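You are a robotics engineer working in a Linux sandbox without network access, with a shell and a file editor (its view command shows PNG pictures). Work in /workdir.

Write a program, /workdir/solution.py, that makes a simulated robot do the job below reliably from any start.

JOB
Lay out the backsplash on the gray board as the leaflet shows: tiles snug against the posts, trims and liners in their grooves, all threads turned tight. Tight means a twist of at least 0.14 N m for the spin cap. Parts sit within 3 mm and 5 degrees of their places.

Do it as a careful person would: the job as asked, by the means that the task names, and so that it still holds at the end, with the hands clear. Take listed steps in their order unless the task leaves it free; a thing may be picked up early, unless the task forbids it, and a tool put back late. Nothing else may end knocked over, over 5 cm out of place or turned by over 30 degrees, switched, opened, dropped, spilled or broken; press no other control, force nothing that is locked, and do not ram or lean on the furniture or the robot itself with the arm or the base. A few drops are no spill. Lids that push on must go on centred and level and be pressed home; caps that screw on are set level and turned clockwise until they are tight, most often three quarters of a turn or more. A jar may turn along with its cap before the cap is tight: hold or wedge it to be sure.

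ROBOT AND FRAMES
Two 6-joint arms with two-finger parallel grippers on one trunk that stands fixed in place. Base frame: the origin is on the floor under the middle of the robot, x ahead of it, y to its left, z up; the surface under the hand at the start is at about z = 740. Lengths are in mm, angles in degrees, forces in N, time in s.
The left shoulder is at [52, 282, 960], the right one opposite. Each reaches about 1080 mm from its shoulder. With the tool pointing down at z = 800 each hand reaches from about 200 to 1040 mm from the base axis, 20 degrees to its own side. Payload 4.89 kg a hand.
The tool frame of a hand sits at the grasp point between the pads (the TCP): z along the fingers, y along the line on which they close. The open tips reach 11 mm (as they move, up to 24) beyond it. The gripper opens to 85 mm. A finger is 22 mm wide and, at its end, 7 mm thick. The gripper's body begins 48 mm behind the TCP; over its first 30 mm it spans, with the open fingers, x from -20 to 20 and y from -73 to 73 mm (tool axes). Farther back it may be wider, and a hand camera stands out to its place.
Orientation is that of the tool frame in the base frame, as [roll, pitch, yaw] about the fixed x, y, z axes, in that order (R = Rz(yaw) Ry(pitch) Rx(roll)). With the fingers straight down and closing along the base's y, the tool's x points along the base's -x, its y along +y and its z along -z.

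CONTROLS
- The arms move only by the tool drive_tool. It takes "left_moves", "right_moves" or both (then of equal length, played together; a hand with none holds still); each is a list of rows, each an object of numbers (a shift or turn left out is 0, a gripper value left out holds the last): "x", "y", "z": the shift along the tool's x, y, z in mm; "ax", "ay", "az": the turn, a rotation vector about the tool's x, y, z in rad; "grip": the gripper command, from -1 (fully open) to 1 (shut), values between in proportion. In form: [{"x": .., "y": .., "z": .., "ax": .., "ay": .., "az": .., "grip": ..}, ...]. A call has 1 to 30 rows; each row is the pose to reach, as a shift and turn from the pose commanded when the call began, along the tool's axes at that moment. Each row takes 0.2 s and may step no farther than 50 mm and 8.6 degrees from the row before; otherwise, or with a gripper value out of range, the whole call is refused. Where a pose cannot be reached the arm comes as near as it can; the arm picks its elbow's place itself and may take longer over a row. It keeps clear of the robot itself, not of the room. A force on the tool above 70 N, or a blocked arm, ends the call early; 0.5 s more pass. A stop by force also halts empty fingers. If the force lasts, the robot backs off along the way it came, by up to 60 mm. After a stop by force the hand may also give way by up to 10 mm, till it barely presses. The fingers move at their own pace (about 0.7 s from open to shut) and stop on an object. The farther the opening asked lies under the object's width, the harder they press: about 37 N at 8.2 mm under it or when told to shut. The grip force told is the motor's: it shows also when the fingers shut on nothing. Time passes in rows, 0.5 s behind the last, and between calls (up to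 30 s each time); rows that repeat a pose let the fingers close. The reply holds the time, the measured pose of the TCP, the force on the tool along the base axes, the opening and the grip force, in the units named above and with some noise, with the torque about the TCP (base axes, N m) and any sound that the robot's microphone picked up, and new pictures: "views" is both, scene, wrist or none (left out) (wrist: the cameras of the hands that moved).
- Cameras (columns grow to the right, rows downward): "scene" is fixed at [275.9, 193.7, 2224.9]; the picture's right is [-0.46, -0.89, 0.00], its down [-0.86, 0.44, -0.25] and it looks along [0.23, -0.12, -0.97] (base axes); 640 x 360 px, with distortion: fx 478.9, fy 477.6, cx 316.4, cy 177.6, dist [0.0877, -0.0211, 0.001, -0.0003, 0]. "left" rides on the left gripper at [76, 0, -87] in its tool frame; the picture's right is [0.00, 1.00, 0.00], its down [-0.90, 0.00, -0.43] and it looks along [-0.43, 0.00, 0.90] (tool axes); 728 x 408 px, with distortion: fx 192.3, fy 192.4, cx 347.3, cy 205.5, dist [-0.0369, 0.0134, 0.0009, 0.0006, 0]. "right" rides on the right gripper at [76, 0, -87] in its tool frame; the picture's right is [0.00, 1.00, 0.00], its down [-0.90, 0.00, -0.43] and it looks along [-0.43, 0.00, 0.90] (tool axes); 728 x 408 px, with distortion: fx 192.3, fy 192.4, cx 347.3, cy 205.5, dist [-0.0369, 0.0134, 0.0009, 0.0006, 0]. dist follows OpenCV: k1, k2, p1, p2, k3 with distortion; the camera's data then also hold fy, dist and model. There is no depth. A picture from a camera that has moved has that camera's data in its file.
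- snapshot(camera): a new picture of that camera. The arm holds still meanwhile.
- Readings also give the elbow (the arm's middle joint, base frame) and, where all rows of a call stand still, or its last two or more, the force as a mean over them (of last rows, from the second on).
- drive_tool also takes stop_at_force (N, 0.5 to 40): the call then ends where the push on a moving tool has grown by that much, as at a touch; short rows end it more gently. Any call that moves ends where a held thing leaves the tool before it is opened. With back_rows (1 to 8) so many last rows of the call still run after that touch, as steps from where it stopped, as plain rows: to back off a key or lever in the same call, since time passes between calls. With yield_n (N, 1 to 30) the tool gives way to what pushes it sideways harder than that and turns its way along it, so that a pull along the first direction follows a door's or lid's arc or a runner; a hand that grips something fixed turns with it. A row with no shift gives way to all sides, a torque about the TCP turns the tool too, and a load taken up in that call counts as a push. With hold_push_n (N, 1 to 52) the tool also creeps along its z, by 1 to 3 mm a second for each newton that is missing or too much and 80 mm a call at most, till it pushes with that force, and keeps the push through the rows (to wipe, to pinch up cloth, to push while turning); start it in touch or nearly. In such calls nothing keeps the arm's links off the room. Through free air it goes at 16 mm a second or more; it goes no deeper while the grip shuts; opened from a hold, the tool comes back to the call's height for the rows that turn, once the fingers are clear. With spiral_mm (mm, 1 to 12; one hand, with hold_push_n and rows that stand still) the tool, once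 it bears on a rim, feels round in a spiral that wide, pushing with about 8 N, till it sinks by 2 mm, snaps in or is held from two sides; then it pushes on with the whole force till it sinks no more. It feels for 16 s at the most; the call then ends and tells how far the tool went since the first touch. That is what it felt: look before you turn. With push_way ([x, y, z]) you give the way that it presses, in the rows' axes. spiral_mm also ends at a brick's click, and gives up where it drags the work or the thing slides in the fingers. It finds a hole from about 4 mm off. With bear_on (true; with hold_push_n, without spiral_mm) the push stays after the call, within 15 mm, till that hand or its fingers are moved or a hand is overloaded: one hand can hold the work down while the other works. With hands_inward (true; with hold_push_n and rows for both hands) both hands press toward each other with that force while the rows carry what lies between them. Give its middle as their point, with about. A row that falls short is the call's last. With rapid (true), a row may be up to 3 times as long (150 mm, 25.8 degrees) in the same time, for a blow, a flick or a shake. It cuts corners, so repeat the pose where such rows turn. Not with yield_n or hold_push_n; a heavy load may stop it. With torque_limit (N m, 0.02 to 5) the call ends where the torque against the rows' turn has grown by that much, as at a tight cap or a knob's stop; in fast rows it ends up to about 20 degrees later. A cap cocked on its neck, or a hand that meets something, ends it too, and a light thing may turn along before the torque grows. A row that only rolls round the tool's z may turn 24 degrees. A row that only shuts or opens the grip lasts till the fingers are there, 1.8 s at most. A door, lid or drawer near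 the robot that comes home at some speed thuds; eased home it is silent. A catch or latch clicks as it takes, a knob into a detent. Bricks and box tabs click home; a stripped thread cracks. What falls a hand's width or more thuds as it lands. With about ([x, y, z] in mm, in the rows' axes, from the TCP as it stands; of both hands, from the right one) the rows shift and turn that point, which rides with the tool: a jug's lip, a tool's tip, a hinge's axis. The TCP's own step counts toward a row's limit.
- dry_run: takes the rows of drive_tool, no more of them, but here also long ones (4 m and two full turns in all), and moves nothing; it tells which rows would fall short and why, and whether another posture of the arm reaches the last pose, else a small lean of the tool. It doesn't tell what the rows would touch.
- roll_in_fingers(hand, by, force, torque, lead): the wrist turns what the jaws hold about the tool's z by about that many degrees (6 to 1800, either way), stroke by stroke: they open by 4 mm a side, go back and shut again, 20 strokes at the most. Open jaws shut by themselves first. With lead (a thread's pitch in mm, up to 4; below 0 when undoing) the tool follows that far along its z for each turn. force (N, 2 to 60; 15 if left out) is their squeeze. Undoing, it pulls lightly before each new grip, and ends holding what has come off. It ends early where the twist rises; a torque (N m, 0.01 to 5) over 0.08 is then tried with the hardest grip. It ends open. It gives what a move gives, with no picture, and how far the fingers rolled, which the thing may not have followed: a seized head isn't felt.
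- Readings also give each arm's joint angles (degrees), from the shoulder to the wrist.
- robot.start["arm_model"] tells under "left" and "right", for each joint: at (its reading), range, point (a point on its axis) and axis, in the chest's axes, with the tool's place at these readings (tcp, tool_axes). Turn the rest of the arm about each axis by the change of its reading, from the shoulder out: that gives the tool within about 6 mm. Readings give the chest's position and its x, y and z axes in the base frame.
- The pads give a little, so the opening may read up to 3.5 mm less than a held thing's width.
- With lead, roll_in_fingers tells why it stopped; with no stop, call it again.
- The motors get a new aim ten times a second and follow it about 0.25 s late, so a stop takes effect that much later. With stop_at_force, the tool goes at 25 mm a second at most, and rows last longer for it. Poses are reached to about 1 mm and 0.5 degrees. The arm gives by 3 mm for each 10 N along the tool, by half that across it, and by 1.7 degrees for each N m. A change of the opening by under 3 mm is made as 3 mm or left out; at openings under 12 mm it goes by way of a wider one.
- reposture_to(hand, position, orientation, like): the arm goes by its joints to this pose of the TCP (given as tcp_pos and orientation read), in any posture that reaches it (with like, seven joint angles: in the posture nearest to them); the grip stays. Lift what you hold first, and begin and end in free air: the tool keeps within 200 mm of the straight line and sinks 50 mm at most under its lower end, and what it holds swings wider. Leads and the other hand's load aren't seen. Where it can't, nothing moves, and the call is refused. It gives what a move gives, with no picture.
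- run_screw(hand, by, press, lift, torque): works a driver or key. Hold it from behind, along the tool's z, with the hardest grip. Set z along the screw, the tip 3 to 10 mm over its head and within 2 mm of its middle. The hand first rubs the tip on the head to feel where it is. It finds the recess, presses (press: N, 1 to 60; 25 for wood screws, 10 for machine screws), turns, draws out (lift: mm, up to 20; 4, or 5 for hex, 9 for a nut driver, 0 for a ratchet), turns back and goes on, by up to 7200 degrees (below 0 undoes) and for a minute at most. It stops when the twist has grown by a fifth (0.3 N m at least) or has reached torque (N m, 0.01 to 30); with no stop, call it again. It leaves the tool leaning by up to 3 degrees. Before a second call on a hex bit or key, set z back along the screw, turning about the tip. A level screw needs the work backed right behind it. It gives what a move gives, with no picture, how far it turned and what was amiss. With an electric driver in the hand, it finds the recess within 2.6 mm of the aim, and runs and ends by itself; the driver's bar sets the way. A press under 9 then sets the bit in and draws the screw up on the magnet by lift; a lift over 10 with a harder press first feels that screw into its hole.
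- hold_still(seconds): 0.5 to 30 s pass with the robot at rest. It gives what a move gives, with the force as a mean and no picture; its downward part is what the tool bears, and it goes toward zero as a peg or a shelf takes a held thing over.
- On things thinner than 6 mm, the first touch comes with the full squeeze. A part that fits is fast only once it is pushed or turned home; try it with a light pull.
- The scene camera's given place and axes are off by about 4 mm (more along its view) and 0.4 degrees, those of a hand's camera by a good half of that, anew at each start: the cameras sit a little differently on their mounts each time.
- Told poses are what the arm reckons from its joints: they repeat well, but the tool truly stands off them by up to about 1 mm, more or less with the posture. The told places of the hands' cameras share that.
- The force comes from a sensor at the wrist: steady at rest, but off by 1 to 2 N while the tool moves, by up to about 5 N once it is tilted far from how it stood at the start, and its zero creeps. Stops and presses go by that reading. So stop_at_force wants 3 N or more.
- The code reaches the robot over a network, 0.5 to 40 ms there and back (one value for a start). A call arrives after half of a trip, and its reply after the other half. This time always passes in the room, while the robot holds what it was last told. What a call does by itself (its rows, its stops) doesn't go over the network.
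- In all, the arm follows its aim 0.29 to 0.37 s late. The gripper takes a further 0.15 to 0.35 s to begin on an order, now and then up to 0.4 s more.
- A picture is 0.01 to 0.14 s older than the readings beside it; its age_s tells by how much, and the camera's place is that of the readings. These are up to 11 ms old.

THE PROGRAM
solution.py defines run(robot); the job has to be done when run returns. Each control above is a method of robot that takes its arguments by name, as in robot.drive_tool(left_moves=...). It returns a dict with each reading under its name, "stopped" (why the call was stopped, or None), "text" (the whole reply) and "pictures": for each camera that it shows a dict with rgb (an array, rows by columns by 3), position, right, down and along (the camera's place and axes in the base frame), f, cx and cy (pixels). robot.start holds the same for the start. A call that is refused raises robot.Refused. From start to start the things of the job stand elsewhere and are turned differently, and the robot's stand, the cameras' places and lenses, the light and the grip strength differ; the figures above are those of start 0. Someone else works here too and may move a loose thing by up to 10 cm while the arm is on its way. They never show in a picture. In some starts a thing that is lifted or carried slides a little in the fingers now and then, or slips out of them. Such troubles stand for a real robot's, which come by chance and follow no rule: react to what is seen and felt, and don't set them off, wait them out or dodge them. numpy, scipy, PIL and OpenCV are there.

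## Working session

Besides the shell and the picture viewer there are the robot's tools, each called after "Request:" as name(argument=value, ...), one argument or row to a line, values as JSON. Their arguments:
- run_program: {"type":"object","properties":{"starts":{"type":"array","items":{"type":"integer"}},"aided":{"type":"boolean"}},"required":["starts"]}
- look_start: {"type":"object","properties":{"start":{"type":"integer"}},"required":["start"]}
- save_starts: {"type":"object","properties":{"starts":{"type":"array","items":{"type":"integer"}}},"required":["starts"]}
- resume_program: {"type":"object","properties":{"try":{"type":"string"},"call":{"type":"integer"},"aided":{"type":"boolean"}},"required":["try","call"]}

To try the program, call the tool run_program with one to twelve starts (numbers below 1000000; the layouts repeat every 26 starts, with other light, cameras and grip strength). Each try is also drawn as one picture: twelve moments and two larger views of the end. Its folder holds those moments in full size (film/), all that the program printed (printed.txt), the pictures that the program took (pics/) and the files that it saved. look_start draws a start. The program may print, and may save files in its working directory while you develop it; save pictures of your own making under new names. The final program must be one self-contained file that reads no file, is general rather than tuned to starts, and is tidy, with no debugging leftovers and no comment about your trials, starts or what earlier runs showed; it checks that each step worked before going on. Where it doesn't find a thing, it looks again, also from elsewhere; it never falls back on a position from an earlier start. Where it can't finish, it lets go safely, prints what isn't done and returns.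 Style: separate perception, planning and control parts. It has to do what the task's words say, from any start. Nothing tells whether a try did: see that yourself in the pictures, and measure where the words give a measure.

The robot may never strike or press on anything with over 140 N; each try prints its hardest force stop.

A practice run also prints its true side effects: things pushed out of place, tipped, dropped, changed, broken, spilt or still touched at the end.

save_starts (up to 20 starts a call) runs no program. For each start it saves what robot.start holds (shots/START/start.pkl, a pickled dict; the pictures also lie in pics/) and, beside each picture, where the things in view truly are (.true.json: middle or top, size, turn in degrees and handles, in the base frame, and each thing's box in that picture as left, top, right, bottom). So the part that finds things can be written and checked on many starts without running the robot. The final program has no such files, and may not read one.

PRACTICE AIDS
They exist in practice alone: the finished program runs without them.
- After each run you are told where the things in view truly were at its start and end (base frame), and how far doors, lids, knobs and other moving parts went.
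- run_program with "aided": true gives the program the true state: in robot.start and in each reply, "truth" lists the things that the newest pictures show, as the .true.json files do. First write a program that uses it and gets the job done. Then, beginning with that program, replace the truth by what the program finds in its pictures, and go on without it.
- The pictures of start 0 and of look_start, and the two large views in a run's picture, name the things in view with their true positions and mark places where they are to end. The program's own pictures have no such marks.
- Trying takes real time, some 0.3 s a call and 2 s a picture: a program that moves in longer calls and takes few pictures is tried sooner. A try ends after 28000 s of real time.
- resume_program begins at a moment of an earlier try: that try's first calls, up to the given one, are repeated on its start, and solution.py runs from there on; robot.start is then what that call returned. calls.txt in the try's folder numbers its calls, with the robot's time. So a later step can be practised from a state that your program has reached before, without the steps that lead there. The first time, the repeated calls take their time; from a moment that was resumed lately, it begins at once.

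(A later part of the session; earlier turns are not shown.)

Request:
run_program(
  starts=[12,13,14,15,16,17,18,19,20,21,22,23],
  aided=true,
)

```text
start 12: the program ran to its end; ended at 1415 s after 869 calls; force stops 0; side effects: none; picture: runs/018_start12/film.png
truly, at the start (base frame, mm): leveling post middle [592.0, 413.0, 758.0], turned -167.0 degrees; leveling post middle [755.0, 374.0, 758.0], turned 127.0 degrees; leveling post middle [779.0, 506.0, 758.0], turned 52.0 degrees; teal glazed tile middle [668.0, 256.0, 746.0], turned -105.0 degrees; white glazed tile middle [731.0, -360.0, 746.0], turned 94.0 degrees; white glazed tile middle [556.0, 233.0, 746.0], turned 137.0 degrees; yellow glazed tile middle [638.0, -350.0, 746.0], turned 62.0 degrees; white glazed tile middle [831.0, 249.0, 746.0], turned -91.0 degrees; yellow glazed tile middle [405.0, -323.0, 746.0], turned 164.0 degrees; teal glazed tile middle [757.0, 231.0, 746.0], turned -82.0 degrees; teal glazed tile middle [867.0, -354.0, 746.0], turned -107.0 degrees; brass edge trim middle [805.0, -74.0, 752.0], turned -87.0 degrees; pencil liner middle [888.0, 120.0, 752.0], turned -91.0 degrees; short end trim middle [991.0, 341.0, 752.0], turned 162.0 degrees; pencil liner middle [903.0, -111.0, 752.0], turned -89.0 degrees; short end trim middle [883.0, -515.0, 752.0], turned 171.0 degrees
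truly, at the end (base frame, mm): teal glazed tile middle [653.0, 94.0, 758.0], turned 90.0 degrees; white glazed tile middle [653.0, -111.0, 758.0], turned -90.0 degrees; white glazed tile middle [653.0, -9.0, 758.0], turned 90.0 degrees; yellow glazed tile middle [653.0, -214.0, 758.0], turned 90.0 degrees; white glazed tile middle [707.0, 94.0, 758.0], turned -90.0 degrees; yellow glazed tile middle [707.0, -8.0, 758.0], turned -90.0 degrees; teal glazed tile middle [707.0, -214.0, 758.0], turned -90.0 degrees; teal glazed tile middle [707.0, -111.0, 758.0], turned -90.0 degrees; brass edge trim middle [621.0, -61.0, 761.0], turned -90.0 degrees; pencil liner middle [741.0, 43.0, 761.0], turned -90.0 degrees; short end trim middle [680.0, -274.0, 761.0], turned -180.0 degrees; pencil liner middle [742.0, -163.0, 761.0], turned -90.0 degrees; short end trim middle [680.0, 153.0, 761.0], turned 180.0 degrees; spin cap middle [680.0, -163.0, 778.0], turned -1.0 degrees; spin cap middle [680.0, 43.0, 778.0], turned 0.0 degrees; spin cap middle [680.0, -60.0, 778.0], turned 176.0 degrees
[869] Done.

start 13: the program ran to its end; ended at 1581 s after 1017 calls; force stops 0; side effects: none; picture: runs/018_start13/film.png
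truly, at the start (base frame, mm): leveling post middle [553.0, 525.0, 758.0], turned -161.0 degrees; leveling post middle [587.0, 420.0, 758.0], turned 97.0 degrees; leveling post middle [764.0, 576.0, 758.0], turned -157.0 degrees; teal glazed tile middle [652.0, 421.0, 746.0], turned -91.0 degrees; white glazed tile middle [679.0, -356.0, 746.0], turned -88.0 degrees; white glazed tile middle [451.0, 442.0, 746.0], turned -73.0 degrees; yellow glazed tile middle [708.0, -197.0, 746.0], turned -84.0 degrees; white glazed tile middle [853.0, 411.0, 746.0], turned -94.0 degrees; yellow glazed tile middle [463.0, -120.0, 746.0], turned -118.0 degrees; teal glazed tile middle [738.0, 433.0, 746.0], turned -102.0 degrees; teal glazed tile middle [820.0, -270.0, 746.0], turned -101.0 degrees; brass edge trim middle [837.0, 71.0, 752.0], turned -92.0 degrees; pencil liner middle [895.0, 240.0, 752.0], turned -102.0 degrees; short end trim middle [1016.0, 402.0, 752.0], turned -164.0 degrees; pencil liner middle [888.0, -45.0, 752.0], turned -95.0 degrees; short end trim middle [994.0, -261.0, 752.0], turned -141.0 degrees
truly, at the end (base frame, mm): leveling post middle [680.0, 90.0, 767.0], turned 180.0 degrees; leveling post middle [680.0, 193.0, 767.0], turned 90.0 degrees; teal glazed tile middle [654.0, 245.0, 758.0], turned 89.0 degrees; white glazed tile middle [653.0, 39.0, 758.0], turned 89.0 degrees; white glazed tile middle [707.0, 245.0, 758.0], turned 90.0 degrees; yellow glazed tile middle [654.0, -64.0, 758.0], turned -89.0 degrees; white glazed tile middle [654.0, 142.0, 758.0], turned 91.0 degrees; yellow glazed tile middle [707.0, 142.0, 758.0], turned -90.0 degrees; teal glazed tile middle [707.0, -64.0, 758.0], turned 90.0 degrees; teal glazed tile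 middle [707.0, 39.0, 758.0], turned -90.0 degrees; brass edge trim middle [620.0, 89.0, 761.0], turned -90.0 degrees; pencil liner middle [741.0, 193.0, 761.0], turned 90.0 degrees; short end trim middle [680.0, 303.0, 761.0], turned 180.0 degrees; pencil liner middle [742.0, -14.0, 761.0], turned -90.0 degrees; short end trim middle [680.0, -123.0, 761.0], turned 180.0 degrees; spin cap middle [680.0, 193.0, 778.0], turned 179.0 degrees
[251] front tile 3 (white): the white tile slipped out of the fingers
[352] back tile 1 (white): the white tile slipped out of the fingers
[472] back tile 4 (teal): the teal tile slipped out of the fingers
[1017] Done.

start 14: the program ran to its end; ended at 1410 s after 868 calls; force stops 0; side effects: none; picture: runs/018_start14/film.png
truly, at the start (base frame, mm): leveling post middle [567.0, 348.0, 758.0], turned -172.0 degrees; leveling post middle [778.0, 353.0, 758.0], turned 127.0 degrees; leveling post middle [882.0, 391.0, 758.0], turned -47.0 degrees; teal glazed tile middle [674.0, 244.0, 746.0], turned -99.0 degrees; white glazed tile middle [740.0, -377.0, 746.0], turned -87.0 degrees; white glazed tile middle [529.0, 110.0, 746.0], turned -85.0 degrees; yellow glazed tile middle [638.0, -343.0, 746.0], turned 37.0 degrees; white glazed tile middle [875.0, 233.0, 746.0], turned -85.0 degrees; yellow glazed tile middle [489.0, -329.0, 746.0], turned -102.0 degrees; teal glazed tile middle [776.0, 260.0, 746.0], turned -82.0 degrees; teal glazed tile middle [852.0, -379.0, 746.0], turned -113.0 degrees; brass edge trim middle [822.0, -86.0, 752.0], turned -85.0 degrees; pencil liner middle [937.0, -13.0, 752.0], turned -86.0 degrees; short end trim middle [1053.0, 263.0, 752.0], turned -53.0 degrees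; pencil liner middle [888.0, -159.0, 752.0], turned -95.0 degrees; short end trim middle [934.0, -454.0, 752.0], turned 88.0 degrees
truly, at the end (base frame, mm): teal glazed tile middle [651.0, 95.0, 758.0], turned 90.0 degrees; white glazed tile middle [653.0, -111.0, 758.0], turned 89.0 degrees; white glazed tile middle [653.0, -9.0, 758.0], turned -89.0 degrees; yellow glazed tile middle [652.0, -214.0, 758.0], turned 90.0 degrees; white glazed tile middle [706.0, 94.0, 758.0], turned -90.0 degrees; yellow glazed tile middle [707.0, -9.0, 758.0], turned -90.0 degrees; teal glazed tile middle [707.0, -214.0, 758.0], turned -90.0 degrees; teal glazed tile middle [707.0, -111.0, 758.0], turned -90.0 degrees; brass edge trim middle [620.0, -61.0, 761.0], turned -90.0 degrees; pencil liner middle [742.0, -164.0, 761.0], turned -90.0 degrees; short end trim middle [680.0, -273.0, 761.0], turned -180.0 degrees; pencil liner middle [742.0, 43.0, 761.0], turned -90.0 degrees; short end trim middle [680.0, 153.0, 761.0], turned -180.0 degrees; spin cap middle [680.0, -60.0, 778.0], turned -179.0 degrees; spin cap middle [680.0, -163.0, 778.0], turned -2.0 degrees; spin cap middle [680.0, 43.0, 778.0], turned 0.0 degrees
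[868] Done.

start 15: the program ran to its end; ended at 1476 s after 930 calls; force stops 0; side effects: none; picture: runs/018_start15/film.png
truly, at the start (base frame, mm): leveling post middle [647.0, 358.0, 758.0], turned -3.0 degrees; leveling post middle [728.0, 375.0, 758.0], turned -157.0 degrees; leveling post middle [909.0, 391.0, 758.0], turned 102.0 degrees; teal glazed tile middle [710.0, 253.0, 746.0], turned -103.0 degrees; white glazed tile middle [804.0, -373.0, 746.0], turned 102.0 degrees; white glazed tile middle [544.0, 234.0, 746.0], turned -127.0 degrees; yellow glazed tile middle [653.0, -347.0, 746.0], turned -88.0 degrees; white glazed tile middle [876.0, 267.0, 746.0], turned -85.0 degrees; yellow glazed tile middle [523.0, -474.0, 746.0], turned -112.0 degrees; teal glazed tile middle [802.0, 243.0, 746.0], turned -88.0 degrees; teal glazed tile middle [924.0, -416.0, 746.0], turned -94.0 degrees; brass edge trim middle [879.0, -103.0, 752.0], turned -88.0 degrees; pencil liner middle [957.0, 27.0, 752.0], turned -103.0 degrees; short end trim middle [993.0, 275.0, 752.0], turned 16.0 degrees; pencil liner middle [938.0, -192.0, 752.0], turned 95.0 degrees; short end trim middle [1030.0, -335.0, 752.0], turned -180.0 degrees
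truly, at the end (base frame, mm): teal glazed tile middle [702.0, 94.0, 758.0], turned 90.0 degrees; white glazed tile middle [703.0, -111.0, 758.0], turned -90.0 degrees; white glazed tile middle [703.0, -9.0, 758.0], turned 91.0 degrees; yellow glazed tile middle [702.0, -214.0, 758.0], turned 90.0 degrees; white glazed tile middle [757.0, 94.0, 758.0], turned -89.0 degrees; yellow glazed tile middle [757.0, -9.0, 758.0], turned 90.0 degrees; teal glazed tile middle [757.0, -214.0, 758.0], turned -90.0 degrees; teal glazed tile middle [757.0, -111.0, 758.0], turned 90.0 degrees; brass edge trim middle [670.0, -60.0, 761.0], turned -90.0 degrees; pencil liner middle [792.0, -163.0, 761.0], turned -90.0 degrees; short end trim middle [730.0, 154.0, 761.0], turned 0.0 degrees; pencil liner middle [792.0, 43.0, 761.0], turned 90.0 degrees; short end trim middle [730.0, -273.0, 761.0], turned -180.0 degrees; spin cap middle [730.0, -60.0, 778.0], turned 0.0 degrees; spin cap middle [730.0, -163.0, 778.0], turned 0.0 degrees; spin cap middle [730.0, 43.0, 778.0], turned -4.0 degrees
[930] Done.

start 16: the program ran to its end; ended at 1504 s after 931 calls; force stops 0; side effects: none; picture: runs/018_start16/film.png
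truly, at the start (base frame, mm): leveling post middle [642.0, 399.0, 758.0], turned -12.0 degrees; leveling post middle [743.0, 510.0, 758.0], turned -57.0 degrees; leveling post middle [832.0, 446.0, 758.0], turned 103.0 degrees; teal glazed tile middle [653.0, 282.0, 746.0], turned -85.0 degrees; white glazed tile middle [757.0, -379.0, 746.0], turned -90.0 degrees; white glazed tile middle [457.0, 258.0, 746.0], turned -79.0 degrees; yellow glazed tile middle [636.0, -376.0, 746.0], turned -128.0 degrees; white glazed tile middle [837.0, 315.0, 746.0], turned -90.0 degrees; yellow glazed tile middle [461.0, -205.0, 746.0], turned -99.0 degrees; teal glazed tile middle [745.0, 292.0, 746.0], turned -68.0 degrees; teal glazed tile middle [842.0, -368.0, 746.0], turned -84.0 degrees; brass edge trim middle [837.0, 27.0, 752.0], turned -93.0 degrees; pencil liner middle [906.0, 165.0, 752.0], turned -85.0 degrees; short end trim middle [977.0, 404.0, 752.0], turned 44.0 degrees; pencil liner middle [904.0, -125.0, 752.0], turned -88.0 degrees; short end trim middle [1023.0, -333.0, 752.0], turned -109.0 degrees
truly, at the end (base frame, mm): teal glazed tile middle [653.0, 144.0, 758.0], turned -90.0 degrees; white glazed tile middle [653.0, -61.0, 758.0], turned 90.0 degrees; white glazed tile middle [653.0, 41.0, 758.0], turned -90.0 degrees; yellow glazed tile middle [707.0, 42.0, 758.0], turned -90.0 degrees; white glazed tile middle [707.0, 145.0, 758.0], turned 90.0 degrees; yellow glazed tile middle [653.0, -164.0, 758.0], turned -90.0 degrees; teal glazed tile middle [706.0, -164.0, 758.0], turned -91.0 degrees; teal glazed tile middle [707.0, -61.0, 758.0], turned 90.0 degrees; brass edge trim middle [620.0, -9.0, 761.0], turned -90.0 degrees; pencil liner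 middle [741.0, 93.0, 761.0], turned -90.0 degrees; short end trim middle [680.0, 203.0, 761.0], turned 0.0 degrees; pencil liner middle [741.0, -113.0, 761.0], turned -90.0 degrees; short end trim middle [680.0, -224.0, 761.0], turned 180.0 degrees; spin cap middle [680.0, -113.0, 778.0], turned -179.0 degrees; spin cap middle [680.0, 93.0, 778.0], turned 179.0 degrees; spin cap middle [680.0, -10.0, 778.0], turned -3.0 degrees
[387] back tile 3 (teal): the teal tile slipped out of the fingers
[931] Done.

start 17: the program ran to its end; ended at 1577 s after 960 calls; force stops 0; side effects: none; picture: runs/018_start17/film.png
truly, at the start (base frame, mm): leveling post middle [660.0, 411.0, 758.0], turned -72.0 degrees; leveling post middle [733.0, 467.0, 758.0], turned -35.0 degrees; leveling post middle [875.0, 401.0, 758.0], turned -157.0 degrees; teal glazed tile middle [666.0, 299.0, 746.0], turned 88.0 degrees; white glazed tile middle [754.0, -371.0, 746.0], turned -91.0 degrees; white glazed tile middle [528.0, 254.0, 746.0], turned 29.0 degrees; yellow glazed tile middle [668.0, -327.0, 746.0], turned -102.0 degrees; white glazed tile middle [826.0, 286.0, 746.0], turned -98.0 degrees; yellow glazed tile middle [535.0, -206.0, 746.0], turned -86.0 degrees; teal glazed tile middle [747.0, 277.0, 746.0], turned -87.0 degrees; teal glazed tile middle [855.0, -304.0, 746.0], turned 8.0 degrees; brass edge trim middle [845.0, -30.0, 752.0], turned -93.0 degrees; pencil liner middle [922.0, 53.0, 752.0], turned 89.0 degrees; short end trim middle [910.0, 314.0, 752.0], turned -126.0 degrees; pencil liner middle [885.0, -130.0, 752.0], turned -90.0 degrees; short end trim middle [1073.0, -326.0, 752.0], turned 15.0 degrees
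truly, at the end (base frame, mm): teal glazed tile middle [654.0, 144.0, 758.0], turned -90.0 degrees; white glazed tile middle [653.0, -61.0, 758.0], turned 90.0 degrees; white glazed tile middle [653.0, 42.0, 758.0], turned -90.0 degrees; yellow glazed tile middle [707.0, 42.0, 758.0], turned -90.0 degrees; white glazed tile middle [707.0, 144.0, 758.0], turned 91.0 degrees; yellow glazed tile middle [653.0, -164.0, 758.0], turned -90.0 degrees; teal glazed tile middle [707.0, -164.0, 758.0], turned -91.0 degrees; teal glazed tile middle [707.0, -61.0, 758.0], turned 90.0 degrees; brass edge trim middle [621.0, -10.0, 761.0], turned -90.0 degrees; pencil liner middle [742.0, -113.0, 761.0], turned 90.0 degrees; short end trim middle [680.0, 203.0, 761.0], turned -180.0 degrees; pencil liner middle [741.0, 94.0, 761.0], turned -90.0 degrees; short end trim middle [680.0, -223.0, 761.0], turned 0.0 degrees; spin cap middle [680.0, -112.0, 778.0], turned -1.0 degrees; spin cap middle [680.0, 93.0, 778.0], turned -179.0 degrees; spin cap middle [680.0, -10.0, 778.0], turned 180.0 degrees
[287] front tile 4 (yellow): the fingers met something beside the yellow tile
[335] back tile 1 (white): the white tile slipped out of the fingers
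[839] left liner: the liner slipped out of the fingers
[960] Done.

start 18: the program ran to its end; ended at 1378 s after 880 calls; force stops 0; side effects: none; picture: runs/018_start18/film.png
truly, at the start (base frame, mm): leveling post middle [659.0, 589.0, 758.0], turned 31.0 degrees; leveling post middle [746.0, 606.0, 758.0], turned -167.0 degrees; leveling post middle [855.0, 593.0, 758.0], turned -58.0 degrees; teal glazed tile middle [627.0, 386.0, 746.0], turned -104.0 degrees; white glazed tile middle [740.0, -199.0, 746.0], turned -91.0 degrees; white glazed tile middle [565.0, 552.0, 746.0], turned 129.0 degrees; yellow glazed tile middle [668.0, -226.0, 746.0], turned -90.0 degrees; white glazed tile middle [838.0, 407.0, 746.0], turned -86.0 degrees; yellow glazed tile middle [442.0, -114.0, 746.0], turned -19.0 degrees; teal glazed tile middle [725.0, 451.0, 746.0], turned -117.0 degrees; teal glazed tile middle [857.0, -226.0, 746.0], turned -111.0 degrees; brass edge trim middle [830.0, 57.0, 752.0], turned -90.0 degrees; pencil liner middle [886.0, 224.0, 752.0], turned -82.0 degrees; short end trim middle [996.0, 493.0, 752.0], turned -73.0 degrees; pencil liner middle [880.0, -40.0, 752.0], turned -92.0 degrees; short end trim middle [1002.0, -226.0, 752.0], turned 103.0 degrees
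truly, at the end (base frame, mm): leveling post middle [680.0, -12.0, 767.0], turned -90.0 degrees; teal glazed tile middle [652.0, 244.0, 758.0], turned 90.0 degrees; white glazed tile middle [651.0, 39.0, 758.0], turned -90.0 degrees; white glazed tile middle [707.0, 244.0, 758.0], turned 91.0 degrees; yellow glazed tile middle [653.0, -64.0, 758.0], turned 90.0 degrees; white glazed tile middle [651.0, 141.0, 758.0], turned 90.0 degrees; yellow glazed tile middle [707.0, 141.0, 758.0], turned 90.0 degrees; teal glazed tile middle [707.0, -64.0, 758.0], turned 90.0 degrees; teal glazed tile middle [707.0, 39.0, 758.0], turned -90.0 degrees; brass edge trim middle [620.0, 90.0, 761.0], turned -90.0 degrees; pencil liner middle [741.0, 194.0, 761.0], turned -90.0 degrees; short end trim middle [681.0, 303.0, 761.0], turned 0.0 degrees; pencil liner middle [741.0, -13.0, 761.0], turned -90.0 degrees; short end trim middle [680.0, -123.0, 761.0], turned -180.0 degrees; spin cap middle [680.0, 90.0, 778.0], turned 179.0 degrees; spin cap middle [680.0, -12.0, 778.0], turned 178.0 degrees
[746] long trim: the long trim slipped out of the fingers
[880] Done.

start 19: the program ran to its end; ended at 1432 s after 895 calls; force stops 0; side effects: none; picture: runs/018_start19/film.png
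truly, at the start (base frame, mm): leveling post middle [724.0, 483.0, 758.0], turned 78.0 degrees; leveling post middle [932.0, 521.0, 758.0], turned 171.0 degrees; leveling post middle [858.0, 450.0, 758.0], turned 80.0 degrees; teal glazed tile middle [674.0, 374.0, 746.0], turned -92.0 degrees; white glazed tile middle [752.0, -301.0, 746.0], turned -80.0 degrees; white glazed tile middle [493.0, 295.0, 746.0], turned -104.0 degrees; yellow glazed tile middle [675.0, -284.0, 746.0], turned -86.0 degrees; white glazed tile middle [854.0, 361.0, 746.0], turned -89.0 degrees; yellow glazed tile middle [571.0, -257.0, 746.0], turned -3.0 degrees; teal glazed tile middle [752.0, 361.0, 746.0], turned -90.0 degrees; teal glazed tile middle [845.0, -251.0, 746.0], turned -65.0 degrees; brass edge trim middle [827.0, 89.0, 752.0], turned 83.0 degrees; pencil liner middle [899.0, 179.0, 752.0], turned -83.0 degrees; short end trim middle [917.0, 362.0, 752.0], turned -95.0 degrees; pencil liner middle [895.0, -63.0, 752.0], turned -96.0 degrees; short end trim middle [1072.0, -241.0, 752.0], turned 26.0 degrees
truly, at the end (base frame, mm): leveling post middle [680.0, -63.0, 767.0], turned 179.0 degrees; teal glazed tile middle [653.0, 194.0, 758.0], turned 90.0 degrees; white glazed tile middle [653.0, -11.0, 758.0], turned 90.0 degrees; white glazed tile middle [653.0, 91.0, 758.0], turned 90.0 degrees; yellow glazed tile middle [707.0, 91.0, 758.0], turned 90.0 degrees; white glazed tile middle [707.0, 194.0, 758.0], turned 91.0 degrees; yellow glazed tile middle [653.0, -114.0, 758.0], turned 90.0 degrees; teal glazed tile middle [707.0, -114.0, 758.0], turned 89.0 degrees; teal glazed tile middle [707.0, -11.0, 758.0], turned 90.0 degrees; brass edge trim middle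 [620.0, 41.0, 761.0], turned 90.0 degrees; pencil liner middle [742.0, 142.0, 761.0], turned -90.0 degrees; short end trim middle [680.0, 254.0, 761.0], turned -180.0 degrees; pencil liner middle [742.0, -63.0, 761.0], turned -90.0 degrees; short end trim middle [679.0, -173.0, 761.0], turned 0.0 degrees; spin cap middle [680.0, 143.0, 778.0], turned 1.0 degrees; spin cap middle [680.0, -63.0, 778.0], turned 179.0 degrees
[176] front tile 1 (teal): the teal tile slipped out of the fingers
[895] Done.

start 20: the program ran to its end; ended at 1339 s after 867 calls; force stops 0; side effects: none; picture: runs/018_start20/film.png
truly, at the start (base frame, mm): leveling post middle [572.0, 425.0, 758.0], turned 65.0 degrees; leveling post middle [695.0, 478.0, 758.0], turned 20.0 degrees; leveling post middle [763.0, 504.0, 758.0], turned -154.0 degrees; teal glazed tile middle [673.0, 312.0, 746.0], turned 76.0 degrees; white glazed tile middle [762.0, -461.0, 746.0], turned -41.0 degrees; white glazed tile middle [449.0, 242.0, 746.0], turned -140.0 degrees; yellow glazed tile middle [668.0, -334.0, 746.0], turned -112.0 degrees; white glazed tile middle [856.0, 299.0, 746.0], turned 23.0 degrees; yellow glazed tile middle [418.0, -285.0, 746.0], turned 56.0 degrees; teal glazed tile middle [754.0, 323.0, 746.0], turned -93.0 degrees; teal glazed tile middle [895.0, -348.0, 746.0], turned -87.0 degrees; brass edge trim middle [830.0, 36.0, 752.0], turned -92.0 degrees; pencil liner middle [872.0, 98.0, 752.0], turned -93.0 degrees; short end trim middle [880.0, 397.0, 752.0], turned 178.0 degrees; pencil liner middle [892.0, -145.0, 752.0], turned -94.0 degrees; short end trim middle [1017.0, -407.0, 752.0], turned 74.0 degrees
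truly, at the end (base frame, mm): teal glazed tile middle [653.0, 144.0, 758.0], turned -90.0 degrees; white glazed tile middle [706.0, 144.0, 758.0], turned 91.0 degrees; white glazed tile middle [653.0, 42.0, 758.0], turned 90.0 degrees; yellow glazed tile middle [653.0, -164.0, 758.0], turned -89.0 degrees; white glazed tile middle [652.0, -61.0, 758.0], turned -90.0 degrees; yellow glazed tile middle [707.0, 42.0, 758.0], turned 90.0 degrees; teal glazed tile middle [707.0, -164.0, 758.0], turned 90.0 degrees; teal glazed tile middle [707.0, -61.0, 758.0], turned 90.0 degrees; brass edge trim middle [621.0, -10.0, 761.0], turned -90.0 degrees; pencil liner middle [741.0, 94.0, 761.0], turned -90.0 degrees; short end trim middle [680.0, 203.0, 761.0], turned -180.0 degrees; pencil liner middle [742.0, -113.0, 761.0], turned -90.0 degrees; short end trim middle [680.0, -224.0, 761.0], turned 0.0 degrees; spin cap middle [680.0, -112.0, 778.0], turned -1.0 degrees; spin cap middle [680.0, 93.0, 778.0], turned 179.0 degrees; spin cap middle [680.0, -10.0, 778.0], turned 178.0 degrees
[867] Done.

start 21: the program ran to its end; ended at 1499 s after 920 calls; force stops 0; side effects: none; picture: runs/018_start21/film.png
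truly, at the start (base frame, mm): leveling post middle [571.0, 414.0, 758.0], turned -60.0 degrees; leveling post middle [663.0, 577.0, 758.0], turned 109.0 degrees; leveling post middle [738.0, 541.0, 758.0], turned -86.0 degrees; teal glazed tile middle [733.0, 337.0, 746.0], turned 89.0 degrees; white glazed tile middle [741.0, -251.0, 746.0], turned -90.0 degrees; white glazed tile middle [478.0, 248.0, 746.0], turned 65.0 degrees; yellow glazed tile middle [619.0, -366.0, 746.0], turned 134.0 degrees; white glazed tile middle [885.0, 352.0, 746.0], turned -98.0 degrees; yellow glazed tile middle [544.0, -137.0, 746.0], turned -22.0 degrees; teal glazed tile middle [809.0, 358.0, 746.0], turned -85.0 degrees; teal glazed tile middle [826.0, -330.0, 746.0], turned -67.0 degrees; brass edge trim middle [887.0, -3.0, 752.0], turned -94.0 degrees; pencil liner middle [950.0, 164.0, 752.0], turned -90.0 degrees; short end trim middle [968.0, 417.0, 752.0], turned -65.0 degrees; pencil liner middle [948.0, -65.0, 752.0], turned -91.0 degrees; short end trim middle [982.0, -272.0, 752.0], turned -32.0 degrees
truly, at the end (base frame, mm): leveling post middle [730.0, 143.0, 767.0], turned -90.0 degrees; leveling post middle [730.0, 40.0, 767.0], turned -91.0 degrees; teal glazed tile middle [702.0, 194.0, 758.0], turned -90.0 degrees; white glazed tile middle [703.0, -11.0, 758.0], turned -90.0 degrees; white glazed tile middle [703.0, 92.0, 758.0], turned -90.0 degrees; yellow glazed tile middle [757.0, 92.0, 758.0], turned -90.0 degrees; white glazed tile middle [757.0, 194.0, 758.0], turned 91.0 degrees; yellow glazed tile middle [703.0, -114.0, 758.0], turned 91.0 degrees; teal glazed tile middle [757.0, -114.0, 758.0], turned 90.0 degrees; teal glazed tile middle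 [757.0, -11.0, 758.0], turned 90.0 degrees; brass edge trim middle [670.0, 39.0, 761.0], turned -90.0 degrees; pencil liner middle [791.0, 141.0, 761.0], turned -90.0 degrees; short end trim middle [730.0, 253.0, 761.0], turned 0.0 degrees; pencil liner middle [791.0, -63.0, 761.0], turned -90.0 degrees; short end trim middle [730.0, -173.0, 761.0], turned 0.0 degrees; spin cap middle [730.0, -63.0, 778.0], turned 0.0 degrees
[920] Done.

start 22: the program ran to its end; ended at 1638 s after 976 calls; force stops 0; side effects: none; picture: runs/018_start22/film.png
truly, at the start (base frame, mm): leveling post middle [830.0, 297.0, 758.0], turned -57.0 degrees; leveling post middle [759.0, 464.0, 758.0], turned -86.0 degrees; leveling post middle [877.0, 436.0, 758.0], turned 158.0 degrees; teal glazed tile middle [656.0, 344.0, 746.0], turned -87.0 degrees; white glazed tile middle [802.0, -325.0, 746.0], turned -91.0 degrees; white glazed tile middle [461.0, 278.0, 746.0], turned -86.0 degrees; yellow glazed tile middle [729.0, -337.0, 746.0], turned -92.0 degrees; white glazed tile middle [912.0, 342.0, 746.0], turned -89.0 degrees; yellow glazed tile middle [534.0, -315.0, 746.0], turned 96.0 degrees; teal glazed tile middle [749.0, 292.0, 746.0], turned -76.0 degrees; teal glazed tile middle [888.0, -329.0, 746.0], turned -84.0 degrees; brass edge trim middle [863.0, 35.0, 752.0], turned -87.0 degrees; pencil liner middle [949.0, 167.0, 752.0], turned -90.0 degrees; short end trim middle [999.0, 302.0, 752.0], turned -67.0 degrees; pencil liner middle [919.0, -136.0, 752.0], turned -86.0 degrees; short end trim middle [1048.0, -293.0, 752.0], turned 60.0 degrees
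truly, at the end (base frame, mm): teal glazed tile middle [757.0, -164.0, 758.0], turned -90.0 degrees; white glazed tile middle [703.0, -61.0, 758.0], turned 90.0 degrees; white glazed tile middle [703.0, 42.0, 758.0], turned -90.0 degrees; yellow glazed tile middle [703.0, -164.0, 758.0], turned 90.0 degrees; white glazed tile middle [757.0, 145.0, 758.0], turned 90.0 degrees; yellow glazed tile middle [757.0, 42.0, 758.0], turned -90.0 degrees; teal glazed tile middle [704.0, 145.0, 758.0], turned -90.0 degrees; teal glazed tile middle [757.0, -62.0, 758.0], turned 90.0 degrees; brass edge trim middle [671.0, -11.0, 761.0], turned -90.0 degrees; pencil liner middle [949.0, 167.0, 752.0], turned -90.0 degrees; short end trim middle [730.0, 203.0, 761.0], turned 0.0 degrees; pencil liner middle [791.0, 92.0, 761.0], turned -90.0 degrees; short end trim middle [730.0, -223.0, 761.0], turned 0.0 degrees; spin cap middle [730.0, 93.0, 778.0], turned 179.0 degrees; spin cap middle [730.0, -113.0, 778.0], turned 0.0 degrees; spin cap middle [730.0, -10.0, 778.0], turned 162.0 degrees
[278] front tile 4 (yellow): the yellow tile slipped out of the fingers
[658] left short trim: the short trim slipped out of the fingers
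[879] right liner: no free way for the left hand
[883] right liner: no free way for the left hand
[887] right liner: no free way for the left hand
[891] right liner: no free way for the left hand
[895] right liner: no free way for the left hand
[899] right liner: no free way for the left hand
[903] right liner: no free way for the left hand
[907] right liner: no free way for the left hand
[911] right liner: no free way for the left hand
[915] right liner: no free way for the left hand
[919] right liner: no free way for the left hand
[923] right liner: no free way for the left hand
[927] right liner: no free way for the left hand
[931] right liner: no free way for the left hand
[935] right liner: no free way for the left hand
[939] right liner: no free way for the left hand
[943] right liner: no free way for the left hand
[947] right liner: no free way for the left hand
[951] right liner: no free way for the left hand
[955] right liner: no free way for the left hand
[959] right liner: no free way for the left hand
[963] right liner: no free way for the left hand
[967] right liner: no free way for the left hand
[971] right liner: no free way for the left hand
[973] Giving up: the right liner could not be fitted
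[976] Not done: right liner

start 23: the program ran to its end; ended at 1431 s after 870 calls; force stops 0; side effects: none; picture: runs/018_start23/film.png
truly, at the start (base frame, mm): leveling post middle [640.0, 451.0, 758.0], turned -86.0 degrees; leveling post middle [709.0, 428.0, 758.0], turned -67.0 degrees; leveling post middle [761.0, 524.0, 758.0], turned 129.0 degrees; teal glazed tile middle [677.0, 334.0, 746.0], turned -91.0 degrees; white glazed tile middle [777.0, -332.0, 746.0], turned -91.0 degrees; white glazed tile middle [533.0, 363.0, 746.0], turned -140.0 degrees; yellow glazed tile middle [681.0, -349.0, 746.0], turned 79.0 degrees; white glazed tile middle [926.0, 271.0, 746.0], turned 82.0 degrees; yellow glazed tile middle [492.0, -220.0, 746.0], turned -115.0 degrees; teal glazed tile middle [804.0, 327.0, 746.0], turned -89.0 degrees; teal glazed tile middle [856.0, -343.0, 746.0], turned -99.0 degrees; brass edge trim middle [811.0, 10.0, 752.0], turned -96.0 degrees; pencil liner middle [871.0, 94.0, 752.0], turned -86.0 degrees; short end trim middle [872.0, 462.0, 752.0], turned -23.0 degrees; pencil liner middle [925.0, -125.0, 752.0], turned -91.0 degrees; short end trim middle [1037.0, -364.0, 752.0], turned -137.0 degrees
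truly, at the end (base frame, mm): leveling post middle [680.0, -10.0, 767.0], turned -91.0 degrees; leveling post middle [680.0, 93.0, 767.0], turned -92.0 degrees; teal glazed tile middle [653.0, 145.0, 758.0], turned 90.0 degrees; white glazed tile middle [653.0, -61.0, 758.0], turned 90.0 degrees; white glazed tile middle [653.0, 42.0, 758.0], turned 90.0 degrees; yellow glazed tile middle [707.0, 41.0, 758.0], turned 90.0 degrees; white glazed tile middle [707.0, 144.0, 758.0], turned -89.0 degrees; yellow glazed tile middle [652.0, -165.0, 758.0], turned -90.0 degrees; teal glazed tile middle [706.0, -165.0, 758.0], turned 90.0 degrees; teal glazed tile middle [707.0, -62.0, 758.0], turned -90.0 degrees; brass edge trim middle [621.0, -11.0, 761.0], turned -90.0 degrees; pencil liner middle [741.0, 93.0, 761.0], turned -90.0 degrees; short end trim middle [680.0, 203.0, 761.0], turned 0.0 degrees; pencil liner middle [742.0, -113.0, 761.0], turned -90.0 degrees; short end trim middle [680.0, -223.0, 761.0], turned -180.0 degrees; spin cap middle [680.0, -113.0, 778.0], turned -2.0 degrees
[678] right short trim: the short trim slipped out of the fingers
[870] Done.
```

```bash
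cd /workdir && grep -n "audit.*front\|closer" runs/018_start14/log.txt runs/018_start18/log.txt | cut -c1-200; grep -A14 "== front tile 1" runs/018_start14/log.txt | cut -c1-200 | head -40; echo; grep -A400 "== left liner" runs/018_start22/log.txt | cut -c1-200 | head -50
```

```text
runs/018_start14/log.txt:186:[447 678] audit front tile 1 (teal) 0.86 [-1.63  1.62 -0.13  0.76  0.32 -0.2 ] T[-2.2  0.7  0.1] y0.0 t0
runs/018_start14/log.txt:187:[447 678] audit front tile 2 (white) 1.0 [-0.35  1.55 -0.67 -0.5  -0.54  0.45] T[-1.   0.7  0.3] y-0.1 t0
runs/018_start14/log.txt:188:[447 678] audit front tile 3 (white) 1.0 [ 0.06  1.23 -0.51 -0.44  0.03 -0.09] T[-1.4  1.3  0.2] y0.1 t0
runs/018_start14/log.txt:189:[447 678] audit front tile 4 (yellow) 0.6 [-0.22  2.45 -0.28 -0.61 -0.71  0.81] T[-2.7  0.4  0.1] y1.0 t0
runs/018_start14/log.txt:192:[451 684]    closer 0.94 [-0.25  2.29  0.16 -0.6   0.98  0.5 ] T[-2.7  0.4  0.1] y1.0 t0
runs/018_start14/log.txt:348:[861 1395] audit front tile 1 (teal) 0.88 [ 0.62  0.93 -0.21  1.34  0.04 -0.03] T[-2.2  1.7  0.1] y0.0 t0
runs/018_start14/log.txt:349:[861 1395] audit front tile 2 (white) 0.93 [-0.17  0.41 -0.38 -0.19 -0.04  0.68] T[0.  0.7 0.3] y0.9 t0
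runs/018_start14/log.txt:350:[861 1395] audit front tile 3 (white) 0.96 [ 0.03  0.25 -0.39 -0.18  0.07 -0.82] T[-0.4  1.3  0.2] y-0.9 t0
runs/018_start14/log.txt:351:[861 1395] audit front tile 4 (yellow) 0.48 [ 1.02  0.42 -0.42 -0.17 -0.07  0.1 ] T[ 1.1  1.8 -0.2] y-0.5 t0
runs/018_start14/log.txt:365:[865 1403]    closer 0.89 [-0.44 -0.12  0.28  0.15 -0.34  0.04] T[ 1.7  1.7 -0.2] y0.2 t0
runs/018_start18/log.txt:184:[439 652] audit front tile 1 (teal) 0.91 [-1.81  0.38 -0.01  0.58 -0.48 -0.08] T[-1.9 -0.4  0.3] y-0.1 t0
runs/018_start18/log.txt:185:[439 652] audit front tile 2 (white) 1.0 [ 0.02  2.28 -0.39 -0.29 -0.28 -0.07] T[-4.4  0.4  0.5] y0.0 t0
runs/018_start18/log.txt:186:[439 652] audit front tile 3 (white) 1.0 [-0.19  2.12 -0.33 -0.39 -0.55  0.21] T[-3.6  0.3  0.4] y0.0 t0
runs/018_start18/log.txt:187:[439 652] audit front tile 4 (yellow) 0.7 [ 0.16 -0.5  -0.27  0.5  -0.62  0.03] T[-0.6 -0.7 -0.3] y-0.1 t0
runs/018_start18/log.txt:354:[877 1369] audit front tile 1 (teal) 0.9 [-1.1   1.18 -0.05  0.93 -0.27  0.45] T[-2.9 -0.4  0.3] y-0.1 t0
runs/018_start18/log.txt:355:[877 1369] audit front tile 2 (white) 0.96 [-0.32  1.94 -0.47 -0.09 -0.17 -0.16] T[-4.4 -0.6  0.5] y0.0 t0
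runs/018_start18/log.txt:356:[877 1369] audit front tile 3 (white) 0.98 [-0.02  1.97 -0.35  0.13 -0.28  0.14] T[-3.6  0.3  0.4] y0.0 t0
runs/018_start18/log.txt:357:[877 1369] audit front tile 4 (yellow) 0.41 [1.54 0.09 0.42 1.02 0.53 0.22] T[-1.6  0.3 -0.3] y-0.1 t0
[168 266] == front tile 1 (teal)
[172 276] align [-0.    0.62  0.05] 1.0 155
[174 277] align [0.28 0.4  0.04] 0.99 125
[174 277] confirm 1.0 [ 0.13  0.01 -0.02]
[174 277] take teal tile left [673.78 242.24 740.  ] 81 gap 72 height 2.0 lean 0 T[0.2 1.8 0. ] y0.2 t0
[177 282] gripped 49.9 [-0.27 -0.13  0.24  0.1   0.1  -0.23] [-0.4 -0.2  0.4]
[182 291] align [-0.17 -1.25 -0.04] 0.9 163
[182 291] fit_held 0.95 79
[182 291] held [ 2.39 -0.16 -0.2  -0.01 -0.27  0.04] T[0.4 0.7 0.7] y0.1 t0
[185 297] lowered [-0.13  0.43 -0.01  0.01 -0.27  0.01] [-0.4  0.   0.6] [-0.05 -0.07  0.01]
[190 302] align [-0.1   0.17 -0.09] 0.86 198
[190 302] inspect 0.93 [ 0.16 11.56  0.23  0.3  -1.45 -0.  ] T[ 1.3  0.7 -0.3] y0.0 t0
[190 302] == front tile 1 (teal)
[197 314] pushed [ 0.25 -0.23 -0.16 -0.    0.    0.06] [-0.8 -0.2  0. ]
[201 317] align [0.07 0.32 0.08] 1.0 322
[201 317] inspect 0.9 [-0.    0.17 -0.15  1.09 -0.07 -0.03] T[0.8 0.7 0.1] y0.0 t0
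[201 317] == front tile 2 (white)
[203 321] align [-0.38 -0.54 -0.04] 0.98 208
[205 322] align [1.65 0.51 0.05] 0.9 131
[205 322] confirm 1.0 [-0.15  1.69 -0.03]
[205 322] take white tile left [526.99 108.62 740.  ] 95 gap 64 height 2.0 lean 0 T[2.  1.4 0. ] y-0.2 t0
[208 327] gripped 49.9 [ 0.14 -0.1  -0.07 -0.3   0.2   0.14] [-0.5 -0.2  0.8]
[212 332] align [-1.43 -0.58 -0.03] 0.99 160
[212 332] fit_held 0.93 80
[212 332] held [ 0.24  0.31 -0.17 -0.02 -0.21 -0.08] T[-0.2  0.9  0.4] y-0.1 t0
[219 342] lowered [ 0.01  0.25 -0.25 -0.32  0.01 -0.1 ] [-0.3  0.6  0.8] [ 0.   -0.03  0.  ]
[224 346] align [ 0.01  0.13 -0.07] 0.99 204

[839 1402] == left liner
[841 1408] align [ 0.45  0.02 -0.04] 1.0 127
[843 1409] confirm 0.99 [ 0.51  1.02 -0.13]
[843 1409] take liner right [ 918.6  -134.86  740.  ] 94 gap 38 height 4.0 lean 0 T[ 0.4 -1.1  0. ] y-0.2 t0
[847 1415] gripped 15.9 [ 0.23 -0.22 -0.15 -0.3  -0.   -0.3 ] [-0.7 -0.5  0.1]
[856 1428] lowered [-0.03  0.02 -0.05 -0.1   0.   -0.13] [-0.5  0.7  2.5] [ 0.29 -0.08  0.02]
[859 1431] == left liner
[862 1442] align [-0.27 -0.47  0.15] 0.99 166
[864 1445] align [ 0.2  -0.37 -0.02] 0.92 133
[864 1445] confirm 0.85 [0.3  0.03 0.1 ]
[864 1445] take liner left [810.67  93.33 752.  ] 90 gap 38 height 16.0 lean 0 T[ 0.3 -1.3  0. ] y0.2 t0
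[868 1450] gripped 15.9 [-0.02  0.63  0.47  0.2  -0.    0.2 ] [-0.5  0.3 -0.1]
[870 1452] align [0.11 0.85 0.  ] 0.79 74
[870 1452] fit_held 1.0 74
[870 1452] held [ 0.54 -0.36 -0.11  0.01  0.17 -0.03] T[-0.3 -1.   1. ] y0.1 t1
[873 1456] lowered [-0.16  0.29  0.25  0.31  0.03  0.02] [-0.3  0.1 -1.7] [ 0.01 -0.08  0.03]
[877 1460] align [-0.15 -0.68  0.01] 1.0 137
[877 1460] inspect 0.73 [-0.36  0.67 -0.09  0.34 -0.5   0.48] T[ 0.3 -0.9 -0.2] y-0.4 t0
[877 1460] == right liner
[879 1463] !! right liner: no free way for the left hand
[881 1468] == right liner
[883 1470] !! right liner: no free way for the left hand
[885 1475] == right liner
[887 1477] !! right liner: no free way for the left hand
[889 1482] == right liner
[891 1484] !! right liner: no free way for the left hand
[893 1490] == right liner
[895 1492] !! right liner: no free way for the left hand
[897 1497] == right liner
[899 1499] !! right liner: no free way for the left hand
[901 1504] == right liner
[903 1506] !! right liner: no free way for the left hand
[905 1511] == right liner
[907 1513] !! right liner: no free way for the left hand
[909 1518] == right liner
[911 1521] !! right liner: no free way for the left hand
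[913 1526] == right liner
[915 1528] !! right liner: no free way for the left hand
[917 1533] == right liner
[919 1535] !! right liner: no free way for the left hand
[921 1540] == right liner
[923 1542] !! right liner: no free way for the left hand
[925 1547] == right liner
[927 1549] !! right liner: no free way for the left hand
[929 1554] == right liner
[931 1556] !! right liner: no free way for the left hand
[933 1561] == right liner
[935 1563] !! right liner: no free way for the left hand
[937 1568] == right liner
[939 1570] !! right liner: no free way for the left hand
```

```bash
cd /workdir && awk '/== front tile 2/{f=1} /== left spin/{f=0} f' runs/018_start18/log.txt | grep -v "align\|confirm\|fit_held\|gripped" | cut -c1-170 | head -70; grep -h "audit.*tile" runs/01[78]_*/log.txt | awk '{k=$4" "$6; s=$0; sub(/^[^[]*\[[^[]*\[/,"",s); split(s,a," "); n[k]++; x=a[2]+0; if (x>1.2) b[k]++; if(x>m[k]) m[k]=x} END{for(k in n) print k,n[k],b[k]+0,m[k]}' | sort
```

```text
[200 305] == front tile 2 (white)
[204 310] take white tile left [838.62 407.08 740.  ] 94 gap 72 height 2.0 lean 0 T[-0.6 -0.1  0. ] y0.2 t0
[213 325] held [ 0.76  0.83 -0.15 -0.04 -0.16 -0.  ] T[-0.7 -0.6 -0.2] y-0.2 t0
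[215 330] lowered [ 0.09  0.02  0.11 -0.06 -0.16 -0.16] [-0.2 -0.7  1.2] [0.18 0.05 0.04]
[220 335] inspect 1.0 [-0.5  11.06 -0.23 -0.1  -0.28  0.1 ] T[-1.3  0.1  0.3] y-0.2 t0
[220 335] == front tile 2 (white)
[227 347] pushed [ 0.31  0.86 -0.15 -0.2  -0.3  -0.17] [-3.5  0.7  1.2]
[231 350] inspect 1.0 [ 0.11 -0.97 -0.48 -0.17  0.02 -0.08] T[-1.4  0.4  0.5] y0.0 t0
[231 350] == front tile 3 (white)
[236 359] take white tile right [ 740.47 -198.82  740.  ] 89 gap 64 height 2.0 lean 0 T[-0.5 -0.2  0. ] y-0.2 t0
[243 369] held [-0.55  0.39 -0.22 -0.02  0.01 -0.08] T[-0.6 -0.1  0.2] y0.2 t0
[249 378] lowered [ 0.07  0.35 -0.12  0.12 -0.09  0.24] [-0.3 -0.4 -1.3] [ 0.07 -0.06 -0.01]
[254 383] inspect 0.97 [-0.16 11.12 -0.18 -0.03  0.15 -0.27] T[-1.4  0.7  0.2] y0.2 t0
[254 383] == front tile 3 (white)
[260 394] pushed [ 0.52  0.36 -0.07  0.2  -0.1   0.13] [-1.   0.2 -0.4]
[264 397] inspect 1.0 [ 0.18 -0.09 -0.4   0.2  -0.1  -0.08] T[-1.6  0.3  0.4] y0.0 t0
[264 397] == front tile 4 (yellow)
[270 404] review yellow tile [ 669.64 -225.15] 0.0 0.0
[270 404]    then [ 579.47 -260.8 ] 0.94
[273 410] take yellow tile right [ 579.51 -260.58  740.  ] 109 gap 72 height 2.0 lean 0 T[-1.5 -0.4  0. ] y0.5 t0
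[282 424] held [ 0.05 -0.05 -0.46 -0.   -0.18  0.22] T[-0.9  0.6  0.2] y-0.1 t1
[289 434] lowered [ 0.2   0.52  0.11  0.1   0.08 -0.08] [-0.2 -0.4 -0.6] [0.09 0.05 0.01]
[294 438] inspect 0.96 [ 0.01 12.26 -0.04  0.04  0.74  0.06] T[-0.4 -0.6  0.1] y-0.1 t0
[294 438] == front tile 4 (yellow)
[298 447] pushed [-0.08 -0.11  0.04  0.    0.2  -0.15] [-0.8 -0.2 -1.2]
[302 450] inspect 1.0 [ 0.14  0.2   0.34  0.99  0.36 -0.01] T[-0.6 -0.7 -0.3] y-0.1 t0
[302 450] == back tile 1 (white)
[307 458] take white tile left [566.3  551.99 740.  ] 129 gap 72 height 2.0 lean 0 T[-1.3  0.   0. ] y0.3 t0
[314 469]    slid (0, 0, 3) 0.94 78
[314 469] held [-0.72 -0.82 -3.11  0.   -0.1   0.08] T[-0.8  0.7  0.6] y-0.0 t0
[321 479] lowered [-0.32 -0.09  0.87 -0.1   0.2   0.42] [ 0.2 -0.7  0.6] [0.   0.07 0.01]
[326 484] inspect 1.0 [  0.28 -10.75  -0.26   0.03  -0.36  -0.54] T[-1.1  0.2  0.3] y0.5 t0
[326 484] == back tile 1 (white)
[329 492] pushed [ 0.19  0.13 -0.35  0.4   0.1  -0.1 ] [ 0.8 -0.1  0.8]
[333 496] inspect 1.0 [ 0.23  0.13 -0.68  0.06  0.3  -0.05] T[-0.2  0.2  0.7] y-0.0 t0
[333 496] == back tile 2 (yellow)
[338 505] take yellow tile right [ 442.96 -114.11  740.  ] 160 gap 72 height 2.0 lean 0 T[-1.   0.1  0. ] y0.6 t0
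[345 516] held [-0.4  -0.5  -0.38  0.04 -0.1   0.23] T[-0.4 -0.2 -0. ] y-0.1 t0
[350 524] lowered [ 0.12 -0.69  0.13 -0.06 -0.    0.05] [-0.5  0.  -0.7] [ 0.1  -0.03 -0.01]
[355 529] inspect 1.0 [ -0.13 -11.84   0.22  -0.57   0.82  -0.24] T[-1.2  0.5 -0.2] y0.2 t0
[355 529] == back tile 2 (yellow)
[363 546] pushed [-0.2  -0.78 -0.05  0.1   0.2  -0.1 ] [ 0.6 -0.6  0.4]
[367 549] inspect 0.99 [ 0.03 -0.9  -0.3  -0.78  0.15 -0.04] T[-1.2 -0.6  0.3] y-0.0 t0
[367 549] == back tile 3 (teal)
[372 558] take teal tile right [ 858.13 -226.24  740.  ] 70 gap 72 height 2.0 lean 0 T[-1.1  0.2  0. ] y-0.5 t0
[379 568] held [ 0.05  0.29 -0.36 -0.01  0.02  0.01] T[-0.3 -0.1  0.5] y-0.0 t0
[386 578] lowered [-0.09 -0.5   0.02  0.21 -0.08  0.04] [ 0.1  0.1 -0.6] [-0.03  0.    0.  ]
[391 583] inspect 0.9 [  0.22 -12.29   0.16  -0.25   0.88  -0.32] T[-1.8  0.1 -0.1] y0.3 t0
[391 583] == back tile 3 (teal)
[398 595] pushed [-0.04  0.37  0.04 -0.   -0.2  -0.24] [ 0.1  0.6 -1. ]
[402 598] inspect 0.97 [ 1.08  0.08 -0.36 -0.84  0.46  0.21] T[-1.4 -0.7  0.4] y-0.3 t0
[402 598] == back tile 4 (teal)
[407 608] take teal tile left [725.67 449.88 740.  ] 63 gap 72 height 2.0 lean 0 T[-0.7  1.1  0. ] y0.4 t0
[415 621]    slid (0, 0, 3) 0.98 80
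[415 621] held [ 1.08  0.63 -6.41 -0.01  0.4   0.11] T[-0.9  0.8  0.3] y-0.3 t1
[422 631] lowered [-0.21  0.83 -0.24  0.41 -0.1   0.22] [-0.7 -1.   1.3] [ 0.14 -0.1   0.01]
[427 635] inspect 0.81 [  0.7  -12.08   0.47   0.18   0.01  -0.3 ] T[-1.8 -0.3 -0.4] y0.2 t0
[427 635] == back tile 4 (teal)
[431 644] pushed [-0.77 -0.29  0.66  0.1  -0.3  -0.05] [-0.2 -0.8  1.4]
[435 648] inspect 0.96 [ 0.29 -0.89 -0.09 -1.03  0.03 -0.13] T[-1.4  0.1  0.1] y0.1 t0
[439 652] audit front tile 1 (teal) 0.91 [-1.81  0.38 -0.01  0.58 -0.48 -0.08] T[-1.9 -0.4  0.3] y-0.1 t0
[439 652] audit front tile 2 (white) 1.0 [ 0.02  2.28 -0.39 -0.29 -0.28 -0.07] T[-4.4  0.4  0.5] y0.0 t0
[439 652] audit front tile 3 (white) 1.0 [-0.19  2.12 -0.33 -0.39 -0.55  0.21] T[-3.6  0.3  0.4] y0.0 t0
[439 652] audit front tile 4 (yellow) 0.7 [ 0.16 -0.5  -0.27  0.5  -0.62  0.03] T[-0.6 -0.7 -0.3] y-0.1 t0
[439 652] audit back tile 1 (white) 0.99 [-0.09 -0.09 -0.29  0.41 -0.35  0.22] T[-0.2  0.2  0.7] y-0.0 t0
[439 652] audit back tile 2 (yellow) 0.93 [-0.08 -1.47 -0.68 -1.23  0.75 -0.46] T[-1.2 -0.6  0.3] y-0.0 t0
[439 652] audit back tile 3 (teal) 0.98 [ 0.44  0.54  0.47 -0.96  1.85 -1.08] T[-1.4 -0.7  0.4] y-0.3 t0
[439 652] audit back tile 4 (teal) 0.92 [ 1.   -0.99 -0.27 -0.92 -0.75  0.33] T[-1.4  0.1  0.1] y0.1 t0
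back 1 52 0 1
back 2 52 3 1.73
back 3 52 6 1.39
back 4 52 2 1.34
front 1 55 18 2.62
front 2 55 19 3.68
front 3 54 19 2.8
front 4 53 21 3.57
```

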